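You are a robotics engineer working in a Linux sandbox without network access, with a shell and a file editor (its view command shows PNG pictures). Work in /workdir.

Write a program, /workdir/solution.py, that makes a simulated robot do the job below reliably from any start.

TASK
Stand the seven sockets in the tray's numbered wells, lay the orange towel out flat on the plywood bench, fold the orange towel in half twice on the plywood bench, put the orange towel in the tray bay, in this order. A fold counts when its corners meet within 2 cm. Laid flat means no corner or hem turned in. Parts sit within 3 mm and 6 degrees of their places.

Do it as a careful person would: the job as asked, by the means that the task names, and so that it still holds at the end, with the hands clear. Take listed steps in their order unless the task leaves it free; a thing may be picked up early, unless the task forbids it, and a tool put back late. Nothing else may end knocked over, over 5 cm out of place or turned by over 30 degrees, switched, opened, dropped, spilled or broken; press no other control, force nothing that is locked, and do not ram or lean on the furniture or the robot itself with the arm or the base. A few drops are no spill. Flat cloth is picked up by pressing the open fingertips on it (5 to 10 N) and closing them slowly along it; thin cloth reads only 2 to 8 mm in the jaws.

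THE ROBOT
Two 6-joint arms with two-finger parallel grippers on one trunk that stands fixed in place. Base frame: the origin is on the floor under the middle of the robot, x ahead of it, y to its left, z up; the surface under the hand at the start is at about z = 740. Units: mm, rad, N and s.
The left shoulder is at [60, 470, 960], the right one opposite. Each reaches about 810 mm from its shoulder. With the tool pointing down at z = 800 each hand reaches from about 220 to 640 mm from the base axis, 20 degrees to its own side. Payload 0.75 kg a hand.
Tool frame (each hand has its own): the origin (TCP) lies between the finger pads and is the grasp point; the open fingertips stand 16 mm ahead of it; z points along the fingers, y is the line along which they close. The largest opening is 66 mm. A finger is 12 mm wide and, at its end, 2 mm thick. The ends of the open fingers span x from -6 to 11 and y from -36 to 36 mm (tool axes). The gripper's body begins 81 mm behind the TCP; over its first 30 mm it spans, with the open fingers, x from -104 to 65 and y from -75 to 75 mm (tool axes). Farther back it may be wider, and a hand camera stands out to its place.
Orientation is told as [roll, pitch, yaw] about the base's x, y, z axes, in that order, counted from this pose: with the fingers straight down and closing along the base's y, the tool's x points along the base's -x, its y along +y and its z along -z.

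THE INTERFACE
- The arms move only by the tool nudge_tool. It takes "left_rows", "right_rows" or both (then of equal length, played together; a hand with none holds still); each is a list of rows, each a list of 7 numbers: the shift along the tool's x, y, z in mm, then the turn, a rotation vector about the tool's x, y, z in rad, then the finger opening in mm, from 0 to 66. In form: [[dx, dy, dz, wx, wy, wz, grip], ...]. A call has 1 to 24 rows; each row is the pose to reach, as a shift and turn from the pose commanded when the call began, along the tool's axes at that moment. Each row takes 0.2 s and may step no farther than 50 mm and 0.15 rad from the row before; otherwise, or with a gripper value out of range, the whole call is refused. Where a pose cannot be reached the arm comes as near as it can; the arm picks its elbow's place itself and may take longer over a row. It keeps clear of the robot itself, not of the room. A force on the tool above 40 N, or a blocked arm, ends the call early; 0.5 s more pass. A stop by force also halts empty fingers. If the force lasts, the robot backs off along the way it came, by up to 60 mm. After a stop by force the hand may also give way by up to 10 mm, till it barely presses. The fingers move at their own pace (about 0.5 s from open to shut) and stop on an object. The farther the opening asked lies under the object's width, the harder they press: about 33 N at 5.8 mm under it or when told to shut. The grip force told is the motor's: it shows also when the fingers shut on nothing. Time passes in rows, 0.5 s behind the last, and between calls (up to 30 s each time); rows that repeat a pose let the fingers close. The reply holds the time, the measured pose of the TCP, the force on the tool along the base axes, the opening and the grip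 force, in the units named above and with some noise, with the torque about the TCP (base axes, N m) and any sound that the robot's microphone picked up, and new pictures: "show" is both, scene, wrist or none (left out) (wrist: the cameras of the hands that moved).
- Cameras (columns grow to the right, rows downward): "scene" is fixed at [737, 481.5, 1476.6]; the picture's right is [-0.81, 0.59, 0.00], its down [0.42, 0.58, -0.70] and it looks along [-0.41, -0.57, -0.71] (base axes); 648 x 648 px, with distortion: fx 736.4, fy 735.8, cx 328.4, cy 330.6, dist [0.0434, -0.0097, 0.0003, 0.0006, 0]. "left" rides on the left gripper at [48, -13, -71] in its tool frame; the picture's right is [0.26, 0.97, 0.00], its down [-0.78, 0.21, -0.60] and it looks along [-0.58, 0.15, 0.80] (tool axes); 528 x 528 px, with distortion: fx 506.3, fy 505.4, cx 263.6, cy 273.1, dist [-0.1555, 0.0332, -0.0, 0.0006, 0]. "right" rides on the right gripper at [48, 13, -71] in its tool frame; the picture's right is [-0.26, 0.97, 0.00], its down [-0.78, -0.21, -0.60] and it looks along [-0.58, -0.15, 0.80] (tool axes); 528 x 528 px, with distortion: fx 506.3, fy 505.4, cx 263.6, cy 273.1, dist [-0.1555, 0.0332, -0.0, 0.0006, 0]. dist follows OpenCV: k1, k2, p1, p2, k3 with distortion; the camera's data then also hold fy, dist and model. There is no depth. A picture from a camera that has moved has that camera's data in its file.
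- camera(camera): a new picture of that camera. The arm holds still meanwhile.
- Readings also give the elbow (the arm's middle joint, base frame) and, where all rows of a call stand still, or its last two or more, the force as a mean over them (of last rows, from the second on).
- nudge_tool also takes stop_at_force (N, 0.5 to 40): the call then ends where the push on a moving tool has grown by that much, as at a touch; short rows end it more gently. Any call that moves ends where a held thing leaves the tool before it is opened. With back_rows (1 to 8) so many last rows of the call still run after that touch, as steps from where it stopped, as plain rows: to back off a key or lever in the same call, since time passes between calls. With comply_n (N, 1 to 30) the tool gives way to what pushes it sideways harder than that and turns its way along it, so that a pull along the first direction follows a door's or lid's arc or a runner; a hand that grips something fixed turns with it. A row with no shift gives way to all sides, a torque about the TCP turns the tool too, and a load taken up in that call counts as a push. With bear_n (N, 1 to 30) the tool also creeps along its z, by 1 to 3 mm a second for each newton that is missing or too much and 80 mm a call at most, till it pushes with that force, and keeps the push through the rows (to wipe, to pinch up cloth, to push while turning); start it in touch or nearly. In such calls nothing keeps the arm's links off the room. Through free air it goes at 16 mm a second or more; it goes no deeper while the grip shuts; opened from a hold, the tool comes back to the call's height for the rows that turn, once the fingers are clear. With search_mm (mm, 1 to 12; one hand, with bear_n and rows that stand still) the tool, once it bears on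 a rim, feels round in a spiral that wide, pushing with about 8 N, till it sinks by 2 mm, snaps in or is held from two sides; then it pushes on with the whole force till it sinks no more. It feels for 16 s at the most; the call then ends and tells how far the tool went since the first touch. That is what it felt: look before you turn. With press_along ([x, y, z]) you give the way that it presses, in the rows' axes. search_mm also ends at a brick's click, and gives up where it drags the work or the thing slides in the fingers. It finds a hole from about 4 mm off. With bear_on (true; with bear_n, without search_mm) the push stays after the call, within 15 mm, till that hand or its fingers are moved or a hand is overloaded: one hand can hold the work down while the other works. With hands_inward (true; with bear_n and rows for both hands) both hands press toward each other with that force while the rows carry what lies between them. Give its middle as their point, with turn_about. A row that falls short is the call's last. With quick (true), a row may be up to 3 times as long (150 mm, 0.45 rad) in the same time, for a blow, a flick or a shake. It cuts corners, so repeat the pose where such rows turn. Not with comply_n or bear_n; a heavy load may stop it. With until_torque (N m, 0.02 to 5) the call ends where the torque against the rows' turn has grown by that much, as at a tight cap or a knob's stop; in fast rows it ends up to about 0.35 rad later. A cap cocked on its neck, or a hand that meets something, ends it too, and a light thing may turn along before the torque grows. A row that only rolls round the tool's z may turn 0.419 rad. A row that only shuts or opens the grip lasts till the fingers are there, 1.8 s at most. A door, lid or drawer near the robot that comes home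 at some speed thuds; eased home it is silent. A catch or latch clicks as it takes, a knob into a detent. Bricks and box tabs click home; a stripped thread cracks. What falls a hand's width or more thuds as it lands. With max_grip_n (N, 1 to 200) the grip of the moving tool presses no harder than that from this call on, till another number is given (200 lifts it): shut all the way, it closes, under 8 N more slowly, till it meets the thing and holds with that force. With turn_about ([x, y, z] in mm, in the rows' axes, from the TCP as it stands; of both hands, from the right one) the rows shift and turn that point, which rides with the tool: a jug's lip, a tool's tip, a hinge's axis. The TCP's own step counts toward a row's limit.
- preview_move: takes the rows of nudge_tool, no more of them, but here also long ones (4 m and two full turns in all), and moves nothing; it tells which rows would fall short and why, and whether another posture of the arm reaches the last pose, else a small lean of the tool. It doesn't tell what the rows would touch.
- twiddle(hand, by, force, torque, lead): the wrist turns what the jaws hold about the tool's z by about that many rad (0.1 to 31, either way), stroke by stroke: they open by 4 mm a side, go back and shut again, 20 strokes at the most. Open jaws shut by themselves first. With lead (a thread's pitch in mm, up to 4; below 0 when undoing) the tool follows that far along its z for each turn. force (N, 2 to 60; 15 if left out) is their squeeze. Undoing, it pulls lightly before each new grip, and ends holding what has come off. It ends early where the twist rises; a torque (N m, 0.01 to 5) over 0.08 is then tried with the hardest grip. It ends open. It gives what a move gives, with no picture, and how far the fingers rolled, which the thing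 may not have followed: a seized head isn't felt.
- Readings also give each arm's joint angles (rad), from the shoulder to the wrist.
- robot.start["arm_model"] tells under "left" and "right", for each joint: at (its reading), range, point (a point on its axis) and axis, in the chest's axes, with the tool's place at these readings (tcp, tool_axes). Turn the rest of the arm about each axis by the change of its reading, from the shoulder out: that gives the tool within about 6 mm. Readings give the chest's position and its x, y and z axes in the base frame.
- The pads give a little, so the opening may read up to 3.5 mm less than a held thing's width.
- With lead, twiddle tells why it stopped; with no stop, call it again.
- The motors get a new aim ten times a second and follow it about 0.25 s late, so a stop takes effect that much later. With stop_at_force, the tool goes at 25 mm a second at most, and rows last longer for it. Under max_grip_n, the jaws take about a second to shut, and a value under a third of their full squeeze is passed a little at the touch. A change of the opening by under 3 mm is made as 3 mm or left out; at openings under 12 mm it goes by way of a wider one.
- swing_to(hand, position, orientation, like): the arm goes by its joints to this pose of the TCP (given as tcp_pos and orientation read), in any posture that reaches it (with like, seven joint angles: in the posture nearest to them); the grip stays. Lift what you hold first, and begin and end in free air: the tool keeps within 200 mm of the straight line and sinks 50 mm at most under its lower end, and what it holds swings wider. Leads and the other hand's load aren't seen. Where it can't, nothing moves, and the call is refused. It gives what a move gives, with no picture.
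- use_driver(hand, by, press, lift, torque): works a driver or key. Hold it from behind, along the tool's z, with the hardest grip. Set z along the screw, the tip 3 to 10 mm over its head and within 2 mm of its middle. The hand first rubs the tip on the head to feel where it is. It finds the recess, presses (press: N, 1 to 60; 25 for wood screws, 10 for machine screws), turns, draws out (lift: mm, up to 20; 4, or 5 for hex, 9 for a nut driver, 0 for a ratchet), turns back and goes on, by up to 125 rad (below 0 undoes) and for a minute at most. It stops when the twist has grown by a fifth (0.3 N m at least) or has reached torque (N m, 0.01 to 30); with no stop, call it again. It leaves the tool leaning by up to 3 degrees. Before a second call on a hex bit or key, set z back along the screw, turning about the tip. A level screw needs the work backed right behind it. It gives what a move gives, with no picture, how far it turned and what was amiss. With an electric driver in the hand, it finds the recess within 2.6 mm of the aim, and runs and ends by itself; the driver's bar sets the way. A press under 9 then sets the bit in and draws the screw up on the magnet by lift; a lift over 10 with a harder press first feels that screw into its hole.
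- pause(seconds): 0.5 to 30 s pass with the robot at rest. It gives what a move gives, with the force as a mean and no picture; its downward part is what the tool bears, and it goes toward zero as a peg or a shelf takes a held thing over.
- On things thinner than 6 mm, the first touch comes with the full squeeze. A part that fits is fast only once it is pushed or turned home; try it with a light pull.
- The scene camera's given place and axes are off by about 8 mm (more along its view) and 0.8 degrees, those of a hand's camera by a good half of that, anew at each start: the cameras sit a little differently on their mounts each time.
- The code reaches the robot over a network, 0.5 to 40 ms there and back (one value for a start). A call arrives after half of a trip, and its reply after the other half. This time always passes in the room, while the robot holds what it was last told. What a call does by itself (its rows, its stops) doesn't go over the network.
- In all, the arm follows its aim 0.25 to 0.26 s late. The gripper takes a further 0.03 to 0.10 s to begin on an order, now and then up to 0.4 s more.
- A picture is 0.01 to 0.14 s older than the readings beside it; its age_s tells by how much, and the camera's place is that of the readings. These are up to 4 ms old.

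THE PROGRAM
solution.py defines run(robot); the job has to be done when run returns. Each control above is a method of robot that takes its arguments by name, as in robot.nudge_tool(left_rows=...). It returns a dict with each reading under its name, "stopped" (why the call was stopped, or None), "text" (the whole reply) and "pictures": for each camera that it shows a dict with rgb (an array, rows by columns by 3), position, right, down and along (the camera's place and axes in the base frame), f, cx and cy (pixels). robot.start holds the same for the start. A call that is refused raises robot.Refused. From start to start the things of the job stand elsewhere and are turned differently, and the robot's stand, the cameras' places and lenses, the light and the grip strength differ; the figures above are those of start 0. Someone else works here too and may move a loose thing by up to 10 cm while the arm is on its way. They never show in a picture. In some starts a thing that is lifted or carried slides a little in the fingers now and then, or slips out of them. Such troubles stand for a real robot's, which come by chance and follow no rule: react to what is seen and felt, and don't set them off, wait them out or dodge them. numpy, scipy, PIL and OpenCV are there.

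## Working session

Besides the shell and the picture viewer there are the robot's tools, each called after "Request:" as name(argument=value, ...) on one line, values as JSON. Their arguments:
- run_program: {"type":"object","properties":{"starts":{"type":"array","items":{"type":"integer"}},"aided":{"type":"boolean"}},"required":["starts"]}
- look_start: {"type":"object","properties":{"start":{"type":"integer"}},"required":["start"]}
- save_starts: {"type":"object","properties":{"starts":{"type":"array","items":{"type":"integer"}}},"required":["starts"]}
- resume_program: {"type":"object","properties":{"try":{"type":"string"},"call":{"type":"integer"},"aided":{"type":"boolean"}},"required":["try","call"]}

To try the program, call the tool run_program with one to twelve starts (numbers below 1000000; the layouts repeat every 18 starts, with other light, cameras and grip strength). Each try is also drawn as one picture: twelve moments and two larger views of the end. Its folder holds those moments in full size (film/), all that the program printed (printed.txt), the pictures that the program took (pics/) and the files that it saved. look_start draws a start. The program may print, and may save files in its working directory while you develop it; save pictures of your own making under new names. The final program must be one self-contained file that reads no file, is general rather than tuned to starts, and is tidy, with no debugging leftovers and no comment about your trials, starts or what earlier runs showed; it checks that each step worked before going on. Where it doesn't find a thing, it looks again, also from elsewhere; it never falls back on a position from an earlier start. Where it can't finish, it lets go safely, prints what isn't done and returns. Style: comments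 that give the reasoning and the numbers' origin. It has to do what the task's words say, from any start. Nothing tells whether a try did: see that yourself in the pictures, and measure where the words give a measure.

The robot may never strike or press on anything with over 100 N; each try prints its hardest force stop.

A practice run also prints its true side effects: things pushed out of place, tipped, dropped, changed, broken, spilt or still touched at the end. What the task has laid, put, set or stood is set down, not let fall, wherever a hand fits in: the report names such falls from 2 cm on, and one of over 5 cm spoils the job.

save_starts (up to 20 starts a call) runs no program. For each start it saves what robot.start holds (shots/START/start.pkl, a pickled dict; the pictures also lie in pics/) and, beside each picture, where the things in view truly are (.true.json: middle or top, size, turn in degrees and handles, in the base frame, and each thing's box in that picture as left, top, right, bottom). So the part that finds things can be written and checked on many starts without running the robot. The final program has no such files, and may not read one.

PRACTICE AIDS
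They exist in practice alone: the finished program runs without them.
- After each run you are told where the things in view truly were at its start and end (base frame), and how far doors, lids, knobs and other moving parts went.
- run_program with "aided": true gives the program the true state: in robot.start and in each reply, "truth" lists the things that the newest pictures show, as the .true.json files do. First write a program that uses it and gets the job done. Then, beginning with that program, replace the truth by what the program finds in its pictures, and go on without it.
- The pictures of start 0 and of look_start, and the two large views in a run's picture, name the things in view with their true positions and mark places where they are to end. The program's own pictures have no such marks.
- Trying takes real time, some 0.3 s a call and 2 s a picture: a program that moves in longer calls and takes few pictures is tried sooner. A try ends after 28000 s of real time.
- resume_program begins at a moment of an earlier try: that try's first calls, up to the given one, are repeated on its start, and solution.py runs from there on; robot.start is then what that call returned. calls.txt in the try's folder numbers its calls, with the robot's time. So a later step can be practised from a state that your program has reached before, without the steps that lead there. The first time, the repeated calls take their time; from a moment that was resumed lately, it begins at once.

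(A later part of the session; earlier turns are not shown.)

```bash
cd /workdir && cat src/a_geometry.py | sed -n 1,307p
```

```text
"""Stands seven sockets in the tray's wells, spreads the towel, folds it twice and lays it in the bay.

1. Calibration. The readings are some degrees off the truth, so each hand's camera looks at the
   tray from several postures, and the arms' errors are solved for together with the tray's place.
2. Sockets are found and sized by their edges, looked at again from close by and in the fingers,
   and felt into their wells. One that has fallen over is righted first.
3. The towel is hung from a corner, shaken out between the hands and combed over the bench's edge
   until its outline is the whole rectangle.
4. The first fold is made with both hands and corrected until its corners meet; the second with
   one. The packet is then carried into the bay by its open end.

Every step is checked in pictures or by the fingers' gap, and made anew if it did not work.
Lengths are in mm, angles in rad, forces in N, all in the base frame unless said otherwise.
"""

from contextlib import suppress
from itertools import product

import cv2
import numpy as np
from scipy import ndimage
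from scipy.spatial.transform import Rotation

# ======================================================================================
# Geometry and pictures
# ======================================================================================

BENCH = 740.0                       # height of the bench top; calibration takes up any offset
TIP = 16.0                          # the fingertips stand this far ahead of the TCP
OPEN = 66.0                         # largest opening of the fingers
UP = np.array([0.0, 0.0, 1.0])
FINGERS_DOWN = np.diag([-1.0, 1.0, -1.0])   # tool axes (columns) at roll = pitch = yaw = 0
PLYWOOD = (0.55, 0.3)               # its red and yellow, as View.orange reckons them, without a colour cast


class Stuck(Exception):
    """A step cannot be finished; the text says why."""


def norm(v):
    return float(np.linalg.norm(v))


def unit(v):
    return np.asarray(v, float) / max(norm(v), 1e-9)


def turn(vector):
    """Rotation matrix of a rotation vector."""
    return cv2.Rodrigues(np.array(vector, float))[0]


def turn_vector(matrix):
    return Rotation.from_matrix(matrix).as_rotvec()


def heading(angle):
    """Level unit vector at this angle from the base's x."""
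    return np.array([np.cos(angle), np.sin(angle), 0.0])


def bearing(v):
    return float(np.arctan2(v[1], v[0]))


def wrap(angle, period=2 * np.pi):
    return (angle + period / 2) % period - period / 2


def at(xy, z):
    return np.array([xy[0], xy[1], z], float)


def tool_axes(yaw, lean=0.0, towards=None):
    """Fingers down and turned by yaw, then leant so that they point towards a bearing.

    Leaning towards the yaw itself (the default) keeps the closing line level.
    """
    towards = yaw if towards is None else towards
    return turn(lean * heading(towards - np.pi / 2)) @ turn(yaw * UP) @ FINGERS_DOWN


def lean_and_yaw(axes):
    """The inverse of tool_axes: the lean as a rotation vector, and the yaw."""
    swing = np.cross(-UP, axes[:, 2])
    lean = unit(swing) * np.arctan2(norm(swing), -axes[2, 2])
    return lean, bearing((turn(-lean) @ axes @ FINGERS_DOWN)[:, 0])


def peaks(scores, apart, least=-np.inf):
    """Indices of a map's local maxima, the highest first."""
    found = np.argwhere((scores == ndimage.maximum_filter(scores, 2 * apart + 1)) & (scores > least))
    return sorted(map(tuple, found), key=lambda index: -scores[index])


class View:
    """A picture with its camera's place (pos), axes (rows: right, down, along) and lens."""

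    def __init__(self, data):
        self.rgb = np.asarray(data["rgb"])
        self.pos = np.array(data["position"], float)
        self.axes = Rotation.from_matrix([data["right"], data["down"], data["along"]]).as_matrix()
        self.focal = np.array([data["f"], data.get("fy", data["f"])], float)
        self.centre = np.array([data["cx"], data["cy"]], float)
        self.dist = np.array(data.get("dist", np.zeros(5)), float)
        self.free = np.ones(self.rgb.shape[:2], bool)   # False where the fingers hide the room
        self.edge_maps = {}
        self.wood = list(PLYWOOD)

    def placed(self, pos, axes):
        other = object.__new__(View)
        other.__dict__.update(self.__dict__, pos=pos, axes=axes)
        return other

    def moved(self, step, pivot):
        """The camera turned by step[:3] about pivot and shifted by step[3:]."""
        spin = turn(step[:3])
        return self.placed(pivot + spin @ (self.pos - pivot) + step[3:], self.axes @ spin.T)

    def project(self, points):
        """Pixels of points; those behind the camera or far off its axis land far outside."""
        local = (np.asarray(points, float) - self.pos) @ self.axes.T
        depth = np.maximum(local[..., 2], 1e-3)
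        x, y = local[..., 0] / depth, local[..., 1] / depth
        outside = x * x + y * y > 1.0
        x, y = np.where(outside, 0, x), np.where(outside, 0, y)
        k1, k2, p1, p2, k3 = self.dist
        r = x * x + y * y
        bulge = 1 + r * (k1 + r * (k2 + r * k3))
        bent = np.stack([x * bulge + 2 * p1 * x * y + p2 * (r + 2 * x * x),
                         y * bulge + 2 * p2 * x * y + p1 * (r + 2 * y * y)], -1)
        return np.where(outside[..., None], -1e4, bent * self.focal + self.centre)

    def rays(self, pixels):
        bent = (np.reshape(pixels, (-1, 1, 2)) - self.centre) / self.focal
        flat = cv2.undistortPoints(bent.astype(float), np.eye(3), self.dist)[:, 0]
        return (np.c_[flat, np.ones(len(flat))] @ self.axes).reshape(np.shape(pixels)[:-1] + (3,))

    def hit(self, pixels, z):
        """Where the pixels' rays meet the level plane at height z."""
        rays = self.rays(pixels)
        return self.pos + rays * (z - self.pos[2]) / rays[..., 2:]

    def sees(self, pixels, margin=2):
        rows, columns = self.free.shape
        u, v = np.moveaxis(np.rint(pixels).astype(int), -1, 0)
        inside = (u >= margin) & (u < columns - margin) & (v >= margin) & (v < rows - margin)
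        return inside & self.free[np.clip(v, 0, rows - 1), np.clip(u, 0, columns - 1)]

    def hide(self, points, margin=5):
        """Mark what lies behind a convex body, given by points on it, as not seen."""
        pixels = self.project(points).reshape(-1, 2)
        pixels = pixels[pixels[:, 0] > -1e3].astype(np.int32)
        if len(pixels) > 2:
            body, hull = np.zeros(self.free.shape, np.uint8), cv2.convexHull(pixels)
            cv2.polylines(cv2.fillConvexPoly(body, hull, 1), [hull], True, 1, 2 * margin)
            self.free = self.free & (body == 0)

    def resample(self, points, image=None):
        """The picture (or a map of its size) at a grid of points, and which of them it shows."""
        pixels = self.project(points).astype(np.float32)
        image = self.rgb if image is None else image
        values = cv2.remap(image, pixels[..., 0], pixels[..., 1], cv2.INTER_LINEAR,
                           borderMode=cv2.BORDER_REPLICATE)
        return values, self.sees(pixels)

    def rectified(self, grid, z):
        """The picture as a map of the level plane at height z; it has no camera."""
        flat = self.placed(None, None)
        (flat.rgb, flat.free), flat.edge_maps = self.resample(grid.points(z)), {}
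        return flat

    def grey(self):
        grey = cv2.GaussianBlur(self.rgb.astype(np.float32) @ np.float32([0.45, 0.35, 0.2]), (0, 0), 0.7)
        return grey / max(float(np.median(grey[self.free])), 20.0)

    def redness(self, blur=1.0):
        """Hue between yellow (0) and red (1): about 0.4 for plywood, 0.65 for tray and towel."""
        r, g, b = cv2.split(cv2.GaussianBlur(self.rgb.astype(np.float32), (0, 0), blur))
        return np.clip((r - g) / np.maximum(r - b, 0.15 * r + 4), 0, 1)

    def orange(self, tray):
        """0 on plywood and about 1 on the towel, by the ratio of red to green.

        Where red is overexposed that ratio fails, but the towel still has less blue than wood.
        """
        r, g, b = cv2.split(cv2.GaussianBlur(self.rgb.astype(np.float32), (0, 0), 0.8) + 6)
        red = np.log(r / g * (285 - g) / (285 - r))     # the terms with 285 undo the cameras' roll-off in bright places
        yellow = cv2.GaussianBlur((g - b) / np.minimum(g, 190), (0, 0), 1)
        bench = self.placed(self.pos, self.axes)
        bench.hide(np.linspace(tray.corners()[:, None], tray.corners(), 12), 3)
        on_tray = ~bench.free
        bench.hide(tray.pos + np.mgrid[-700:-BENCH_EDGE:20, -1000:700:40, :1].reshape(3, -1).T @ tray.axes.T, 0)        # the floor
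        # Each camera has its own colour cast, so the plywood's colour is followed from picture to picture.
        plywood = bench.free & (red > max(self.wood[0] - 0.3, 0.2)) & (red < self.wood[0] + 0.3) & (r > 60) & (r < 252)
        if plywood.sum() > 2000:
            self.wood[:] = min(np.median(red[plywood]), 0.85), np.percentile(yellow[plywood], 80)
        wood_red, wood_yellow = self.wood
        orange = np.minimum((red - wood_red) / 1.1, (r - g - 28) / 50 + np.maximum(235 - r, 0) / 40)
        orange = np.maximum(orange, np.clip((r - 236) / 15, 0, 1) * (yellow - wood_yellow - 0.012) / 0.13)
        return np.where(on_tray, (orange - 0.38) / 0.62, orange).astype(np.float32)    # the tray's wood reads 0.2 to 0.5

    def edges(self, blur):
        """Each pixel's edge as a complex number: strength (0 to 1) and its normal's angle doubled."""
        if blur not in self.edge_maps:
            r, g, b = cv2.split(cv2.GaussianBlur(np.log(self.rgb + np.float32(20)), (0, 0), blur))
            slopes = [cv2.Sobel(c, -1, 1, 0) + 1j * cv2.Sobel(c, -1, 0, 1) for c in ((r + g + b) / 3, r - b)]
            doubled = (slopes[0] ** 2 + 2 * slopes[1] ** 2) * (blur / 8) ** 2
            strength = np.sqrt(np.abs(doubled)) + 1e-6
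            self.edge_maps[blur] = doubled / (strength * (strength + 0.03))
        return self.edge_maps[blur]

    def agreement(self, points, ahead, blur):
        """How well rows of model edges (from points to ahead) lie on the picture's: -1 to 1."""
        pixels, edges = self.project(points), self.edges(blur)
        normal = (self.project(ahead) - pixels) @ [1j, -1]
        u, v = np.moveaxis(pixels.astype(np.float32), -1, 0)
        found = cv2.remap(np.dstack([edges.real, edges.imag]).astype(np.float32), u, v, cv2.INTER_LINEAR) @ [1, 1j]
        return ((found * normal.conj() ** 2).real / (np.abs(normal) ** 2 + 1e-9) * self.sees(pixels)).mean(-1)


class Grid:
    """A rectangle of the bench, sampled so that map[i, j] lies at low + step * (i, j)."""

    def __init__(self, low, high, step):
        self.low, self.step = np.array(low[:2], float), step
        self.shape = tuple(int(n) for n in np.ceil((np.array(high[:2]) - self.low) / step) + 1)

    def points(self, z):
        xy = self.place(np.stack(np.indices(self.shape), -1))
        return np.dstack([xy, np.full(self.shape, float(z))])

    def place(self, index):
        return self.low + self.step * np.asarray(index, float)

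    def index(self, points):
        return (np.asarray(points)[..., :2] - self.low) / self.step

    def read(self, values, points, outside=0.0):
        index = np.moveaxis(np.atleast_2d(self.index(points)), -1, 0)
        found = ndimage.map_coordinates(np.asarray(values, np.float32), index, order=1, cval=outside)
        return found.reshape(np.shape(points)[:-1])


class Outline:
    """Sample points of a model's edges, each with the edge's direction and a way across it."""

    def __init__(self):
        self.points, self.along, self.across = np.zeros((3, 0, 3))

    def add(self, points, along, across):
        self.points = np.vstack([self.points, points])
        self.along = np.vstack([self.along, np.broadcast_to(along, np.shape(points))])
        self.across = np.vstack([self.across, np.broadcast_to(across, np.shape(points))])

    def line(self, a, b, across, count, trim=0.08):
        part = np.linspace(trim, 1 - trim, count)[:, None]
        self.add((1 - part) * a + part * b, unit(np.subtract(b, a)), across)

    def circle(self, centre, radius, count, axes=np.eye(3)):
        angle = np.arange(count) * 2 * np.pi / count
        out = np.c_[np.cos(angle), np.sin(angle), 0 * angle] @ axes.T
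        self.add(centre + radius * out, np.cross(axes[:, 2], out), out)

    def seek(self, view, image, reach, rising=True):
        """Look across each point, up to reach pixels either way, for the image's edge.

        With rising, only edges count at which the image grows in the direction across.
        Returns the edges' pixels, their normals and their strength (0 where there is none).
        """
        pixels = view.project(self.points)
        tangent = view.project(self.points + 0.3 * self.along) - pixels
        normal = tangent[:, ::-1] * [1, -1] / (np.linalg.norm(tangent, axis=1)[:, None] + 1e-9)
        side = ((view.project(self.points + 0.3 * self.across) - pixels) * normal).sum(1)
        normal *= np.sign(side)[:, None]
        offsets = np.arange(-reach - 1.5, reach + 1.6, 0.5)
        probes = pixels[:, None] + offsets[:, None] * normal[:, None]
        slide = normal[:, None, ::-1] * [1, -1]     # averaging along the edge quietens the grain
        profile = sum(ndimage.map_coordinates(image, np.moveaxis(probes + k * slide, -1, 0)[::-1], order=1)
                      for k in (-1, 0, 1)) / 3
        slope = profile[:, 4:] - profile[:, :-4]
        slope = slope if rising else np.abs(slope)
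        rows, peak = np.arange(len(slope)), slope[:, 1:-1].argmax(1) + 1
        before, top, after = slope[rows, peak - 1], slope[rows, peak], slope[rows, peak + 1]
        fine = np.clip(0.5 * (before - after) / (before - 2 * top + after - 1e-9), -1, 1)
        offset = offsets[peak + 2] + 0.5 * fine
        found = view.sees(probes[:, 0]) & view.sees(probes[:, -1]) & (top >= before) & (top >= after)
        return pixels + offset[:, None] * normal, normal, np.where(found, np.maximum(top, 0), 0)


def robust_fit(misses, start, spread, width):
    """Improve parameters so that misses(parameters), in pixels, vanish.

    Misses well beyond width count as outliers; spread is how far from zero each parameter is
    expected. Returns the parameters, the misses left and the data's information matrix.
    """
    first = misses(start)
    slopes = np.array([(misses(start + 1e-2 * step) - first) / 1e-2 for step in np.diag(spread)]).T
    left = first
    for stage in (2.0, 1.5, 1.2, 1.0, 1.0):
        weight = 1 / (1 + (left / (width * stage)) ** 2) ** 2
        information = slopes.T @ (slopes * weight[:, None])
        step = -np.linalg.solve(information + np.eye(len(start)), slopes.T @ (first * weight) + start / spread)
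        left = first + slopes @ step
    return start + step * spread, left, information / np.outer(spread, spread)
```

```bash
cd /workdir && python3 - <<'E'
import cv2, numpy as np
fs=['223/pics/903_right','247/pics/435_left','267/pics/574_left','270/pics/467_left','317/pics/566_left','329/pics/498_left']
ims=[cv2.imread(f'runs/064_start{f}.png') for f in fs]
for im,f in zip(ims,fs): cv2.putText(im,f,(4,16),0,.6,(255,255,0),2)
cv2.imwrite('/tmp/o.png',np.vstack([np.hstack(ims[:3]),np.hstack(ims[3:])]))
E
cat runs/064_start317/pics/566_left.json | head -c 900
```

```text
{"position": [510.3, 230.9, 993.0], "right": [-0.8029, -0.5912, 0.0768], "down": [-0.5845, 0.8059, 0.0931], "along": [-0.1169, 0.0298, -0.9926], "f": 506.3, "cx": 263.6, "cy": 273.1, "fy": 505.4, "dist": [-0.1555, 0.0332, -0.0, 0.0006, 0], "model": "radial", "age_s": 0.095}
```

View /tmp/o.png

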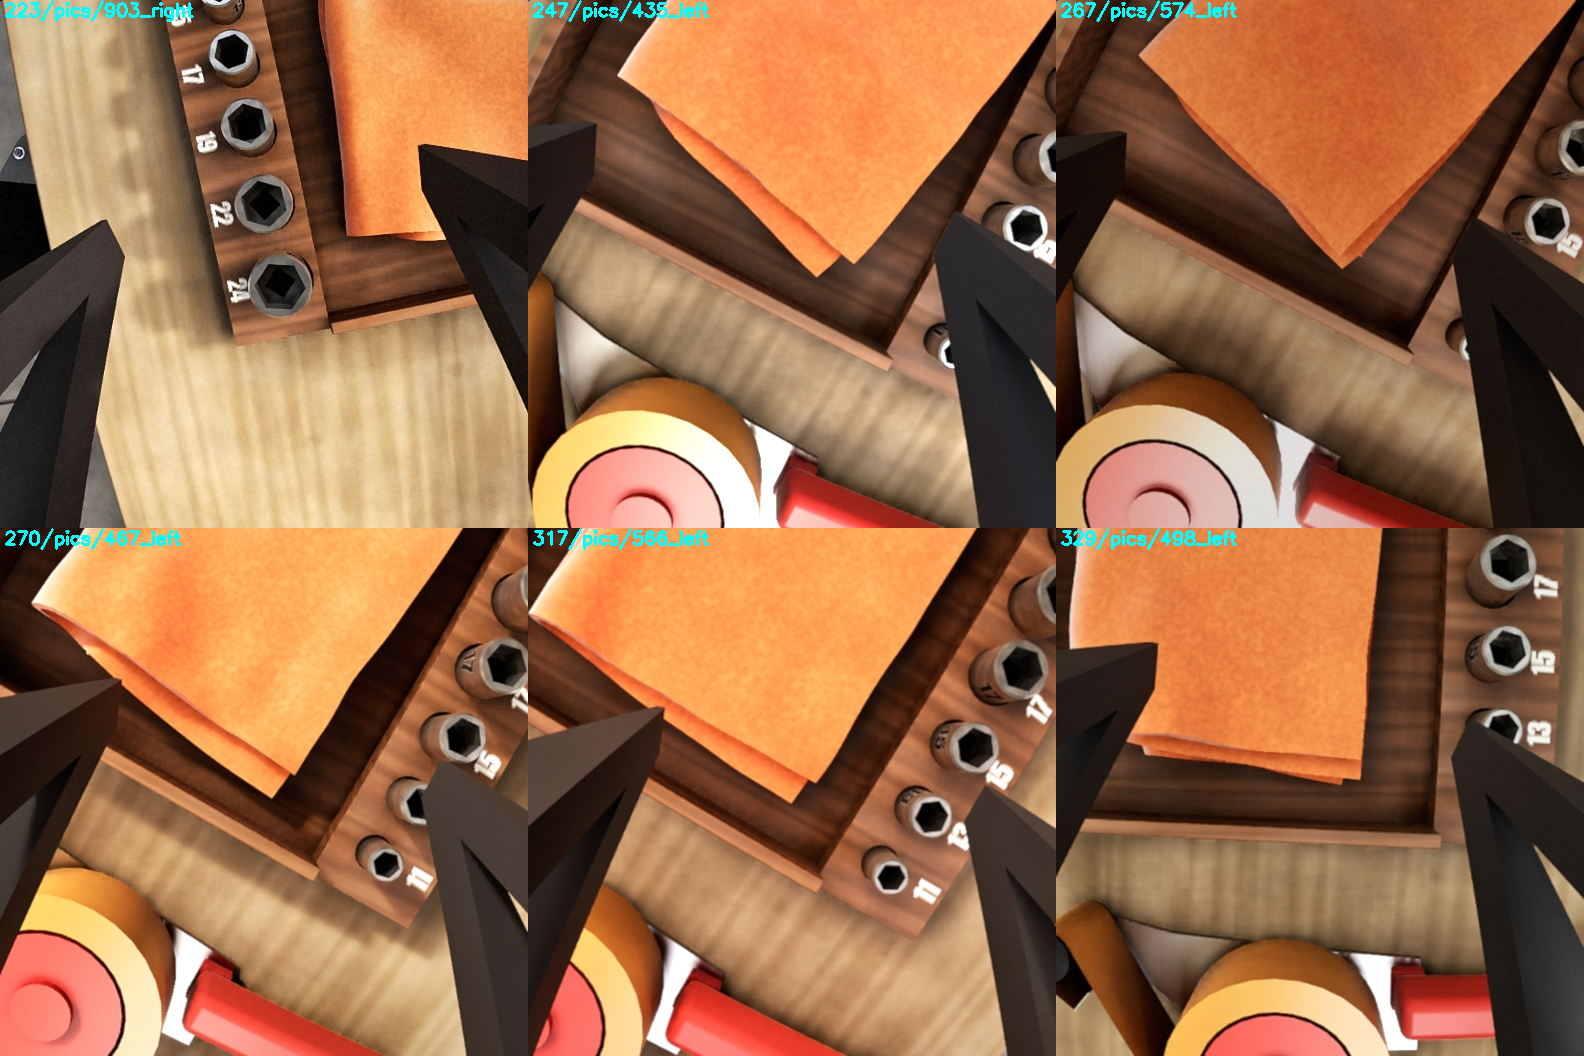

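```bash
cd /workdir && grep -h "SOCKETS" runs/0[2-6]*/log.txt | awk '{print $(NF-3), $(NF-2), $NF}' | sort | uniq -c | sort -k2 | head -70; cat src/d_cell.py
```

```text
      1 [215.0, -89.0, -101.00
      2 [497.0, 79.0, -92.00
      1 [499.0, 226.0, -92.00
      1 [500.0, 129.0, -90.00
      2 [500.0, 174.0, -91.00
      2 [500.0, 75.0, -90.00
      1 [500.0, 80.0, -91.00
      2 [501.0, 123.0, -90.00
      2 [501.0, 175.0, -90.00
      3 [501.0, 223.0, -90.00
      1 [501.0, 224.0, -90.00
      4 [501.0, 73.0, -90.00
      1 [501.0, 79.0, -91.00
     21 [502.0, 123.0, -90.00
      6 [502.0, 173.0, -90.00
      2 [502.0, 222.0, -90.00
     16 [502.0, 223.0, -90.00
      2 [502.0, 224.0, -90.00
     13 [502.0, 23.0, -90.00
      4 [502.0, 24.0, -90.00
      1 [502.0, 25.0, -90.00
      1 [502.0, 29.0, -89.00
     10 [502.0, 73.0, -90.00
      4 [502.0, 74.0, -90.00
      3 [503.0, 124.0, -90.00
      1 [503.0, 125.0, -90.00
      2 [503.0, 175.0, -90.00
      1 [503.0, 24.0, -90.00
      1 [503.0, 25.0, -90.00
      1 [510.0, 57.0, -87.00
      2 [550.0, 125.0, -91.00
      2 [550.0, 175.0, -89.00
      2 [550.0, 175.0, -90.00
      2 [550.0, 175.0, -91.00
      1 [550.0, 177.0, -91.00
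      2 [551.0, 124.0, -90.00
      1 [551.0, 174.0, -90.00
      1 [551.0, 175.0, -90.00
     11 [552.0, 123.0, -90.00
      2 [552.0, 124.0, -90.00
     10 [552.0, 173.0, -90.00
      2 [552.0, 174.0, -90.00
      2 [552.0, 174.0, -91.00
# The robot's own stand reaches over the bench's near edge up to here (seen in pictures).
STAND_FRONT, STAND_TOP = 185.0, 835.0
# From where to where along the tool's x the gripper's body reaches, and its rail, which alone is 150 mm wide.
BODY, RAIL = (-104.0, 65.0), (-30.0, 30.0)


class Cell(Hands):
    """The calibrated robot at its bench."""

    def __init__(self, robot):
        super().__init__(robot)
        self.tray = None

    def park(self, *arms):
        """Swing hands up and out to their own side, clear of the work and the cameras."""
        paths = {}
        for arm in arms:
            pos, axes = arm.goal
            rest = (at(arm.shoulder + [270, -70 * arm.side, 0], BENCH + 290), tool_axes(-0.3 * arm.side, 0.25))
            if norm(pos - rest[0]) > 30:
                high = (at(pos, max(pos[2], BENCH + 150)), axes)
                paths[arm] = (arm.glide(arm.goal, high) if pos[2] < BENCH + 145 else []) + arm.glide(high, rest)
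        if paths:
            self.play(paths, {arm: OPEN for arm in paths})

    def viewpoint(self, arm, target, distance, axes):
        """The pose with these axes from which the camera sees the target clear of the fingers."""
        sight = unit(axes @ arm.mount_axes.T @ [0, -0.12, 1])
        pos = target - distance * sight - axes @ arm.camera_pos
        # 110 mm over the bench clears all that stands on it, a heap of cloth included.
        clear = pos[2] > BENCH + 110 + TIP and pos[0] > 210
        return (pos, axes) if clear and arm.reaches(pos, axes) else None

    def overhead(self, arm, target, distance, sight=-UP):
        """The reachable pose that sees the target most nearly along a line of sight, or None."""
        out, best = arm.outward(target), (np.inf, None)
        now = wrap(lean_and_yaw(arm.goal[1])[1] - out)
        for spin in np.arange(-2.7, 2.71, 0.3):
            leans = [(0, 0)] + [(a, b) for a in (0.2, 0.4, 0.55, 0.7) for b in np.arange(12) * np.pi / 6]
            for lean, towards in leans:
                axes = tool_axes(out + spin, lean, out + towards)
                steep = unit(axes @ arm.mount_axes.T @ [0, -0.12, 1]) @ sight
                cost = np.arccos(min(steep, 1.0)) + 0.06 * abs(spin - now)
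                if cost < best[0]:
                    pose = self.viewpoint(arm, target, distance, axes)
                    best = (cost, pose) if pose else best
        return best[1]

    def travel(self, arm, pose, **options):
        """Go to a pose by a way that passes over all that stands on the bench."""
        (pos, axes), high = arm.goal, BENCH + 115
        corners = [(at(pos, high), axes)] * bool(pos[2] < high) + [(at(pose[0], high), pose[1])] * bool(pose[0][2] < high)
        return self.move(arm, *corners, pose, pose, **options)

    def look_down(self, target, distance, sight=-UP):
        """Bring the nearer hand's camera over a point. Returns that arm, or None."""
        for arm in sorted(self.arms, key=lambda arm: norm(arm.shoulder - target)):
            pose = self.overhead(arm, target, distance, sight)
            if pose:
                self.park(self.other(arm))
                self.travel(arm, pose, grip=OPEN)
                return arm
        return None

    def clearance(self, pose, opening, sockets, cloth=(), body=BODY):
        """How far the hand in this pose keeps from bench, tray, robot's stand, sockets and cloth."""
        hull = [(x, y, z) for x in np.linspace(*body, 3) for y in (-75, -38, 0, 38, 75) for z in (-81, -111)] + [(75, 0, -55)]
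        points = pose[0] + np.vstack([*finger_points(opening), hull]) @ pose[1].T
        local = self.tray.local(points)
        # Heights are held better than places, so they count threefold.
        wall = (local[:, 0] > 110) | ((np.abs(local[:, 1]) > TRAY_HALF[1] - TRAY_WALL - 4) & (local[:, 0] > TRAY_ROW_END - 4))
        top = np.where(wall, TRAY_WALL_TOP, np.where(local[:, 0] < TRAY_ROW_END + 4, TRAY_ROW_TOP - 3, TRAY_FLOOR))
        gaps = [np.maximum(self.tray.distance(points), 3 * (local[:, 2] - top)), 3 * local[:, 2],
                np.maximum(points[:, 0] - STAND_FRONT, points[:, 2] - STAND_TOP)]
        gaps += [socket.distance(points) for socket in sockets]
        gaps += [(np.abs((socket.body() - pose[0]) @ pose[1] - [np.mean(body), 0, -140]) - [np.ptp(body) / 2, 75, 59]).max(1) for socket in sockets]
        if len(cloth):      # cloth gives way, so it only has to stay out from between the fingers and under the body
            cloth = (np.array(cloth) - pose[0]) @ pose[1]
            gaps.append(4 + 0.4 * np.maximum(np.maximum(np.abs(cloth[:, 0]) - 8, np.abs(cloth[:, 1]) - opening / 2), 0))
            gaps.append(4 + 0.4 * np.maximum((np.abs(cloth - [-20, 0, -110]) - [100, 85, 45]).max(1), 0))
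        return min(gap.min() for gap in gaps)

    def find_tray(self):
        """The tray as the scene camera shows it, or None."""
        view = self.picture("scene")
        self.dbg_scene = view  #DBG
        score, tray, _ = match_row(view, np.array([420.0, 100, 0]), 350, np.radians(np.arange(-30, 31, 2.0)))[0]
        dbg("tray", score, tray.pos, tray.yaw)  #DBG
        return tray if score > 0.15 else None

    def tour(self, arm, tray, opening):
        """Pictures of the tray from postures in which each wrist joint shows its offset."""
        views = []
        for spin, lean, towards in ((0, 0, 0), (0.7, 0.45, -2.0), (1.4, 0.3, 0), (2.4, 0.55, 0), (0.3, 0.3, 0.5),
                                    (-0.7, 0.45, 2.0), (-1.4, 0.35, -0.5), (-2.3, 0.55, 0.2), (0, 0.3, np.pi)):
            poses = (self.viewpoint(arm, target, distance, tool_axes(out + spin * arm.side, lean, out + towards * arm.side))
                     for along in (0, 50, 100) for distance in (270, 330, 400)
                     for target in [tray.place(-70, along * arm.side, 20)] for out in [arm.outward(target)])
            pose = next((pose for pose in poses if pose), None)
            if pose:
                self.travel(arm, pose, grip=opening)
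                views.append(self.picture(arm.name))
        self.park(arm)
        return views

    def measure_arms(self):
        """Look at the tray from several postures of each arm and solve for the arms' errors.

        True if the pictures agree; they do not, for one, if the tray was moved in between.
        """
        tray, pictures = self.find_tray(), []
        scene = self.__dict__.pop('dbg_scene')  #DBG
        for arm in self.arms if tray else ():
            arm.errors = 0 * arm.errors
            for opening in (OPEN, 40.0):    # wide open, a finger may lie outside the picture
                views = self.tour(arm, tray, opening)
                if len(views) > 1 and fit_fingertips(arm, views, opening):
                    pictures += [(arm, arm.hide_fingers(view, opening)) for view in views]
                    break
        fits = [snap_to_tray(arm.calibrated(view), tray) for arm, view in pictures]
        for _ in range(3):
            sightings = [(arm, view, *fit[:2]) for (arm, view), fit in zip(pictures, fits) if fit[2] > 80]
            if {sighting[0] for sighting in sightings} != set(self.arms):
                return False
            tray, misses = solve_calibration(self.arms, tray, sightings)
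            fits = [fit_to_tray(arm.calibrated(view), tray, (6, 4, 3, 2), [0.01] * 3 + [3.0] * 3) for arm, view in pictures]
        self.tray = tray
        dbg("calibrated", self.tray.pos, self.tray.yaw, misses, [s[0].name[0] for s in sightings], len(pictures))  #DBG
        for arm in self.arms: dbg(arm.name, np.degrees(arm.errors[:6]), arm.errors[6:12], np.degrees(arm.errors[12:]))  #DBG
        _, seen, _ = match_row(scene, self.tray.well(17), 60, self.tray.yaw + np.radians(np.arange(-3, 3.1, 0.5)))[0]  #DBG
        scene = scene.moved(np.r_[0, 0, self.tray.yaw - seen.yaw, self.tray.well(17) - seen.well(17)], seen.well(17))  #DBG
        scene, _, agree = fit_to_tray(scene, self.tray, (5, 3, 2), [0.01] * 3 + [8.0] * 3)  #DBG
        self.scene_place = (scene.pos, scene.axes)  #DBG
        return (misses < 6).sum() > 0.8 * len(pictures)

    def calibrate(self):
        for attempt in range(3):
            self.park(*self.arms)
            for arm in self.arms if attempt else ():    # in case it was the arms that hid the tray
                self.shift(arm, [-40 * attempt, 50 * attempt * arm.side, 0])
            if self.measure_arms():
                return
        raise Stuck("the cameras do not show the tray well enough to go by")
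```

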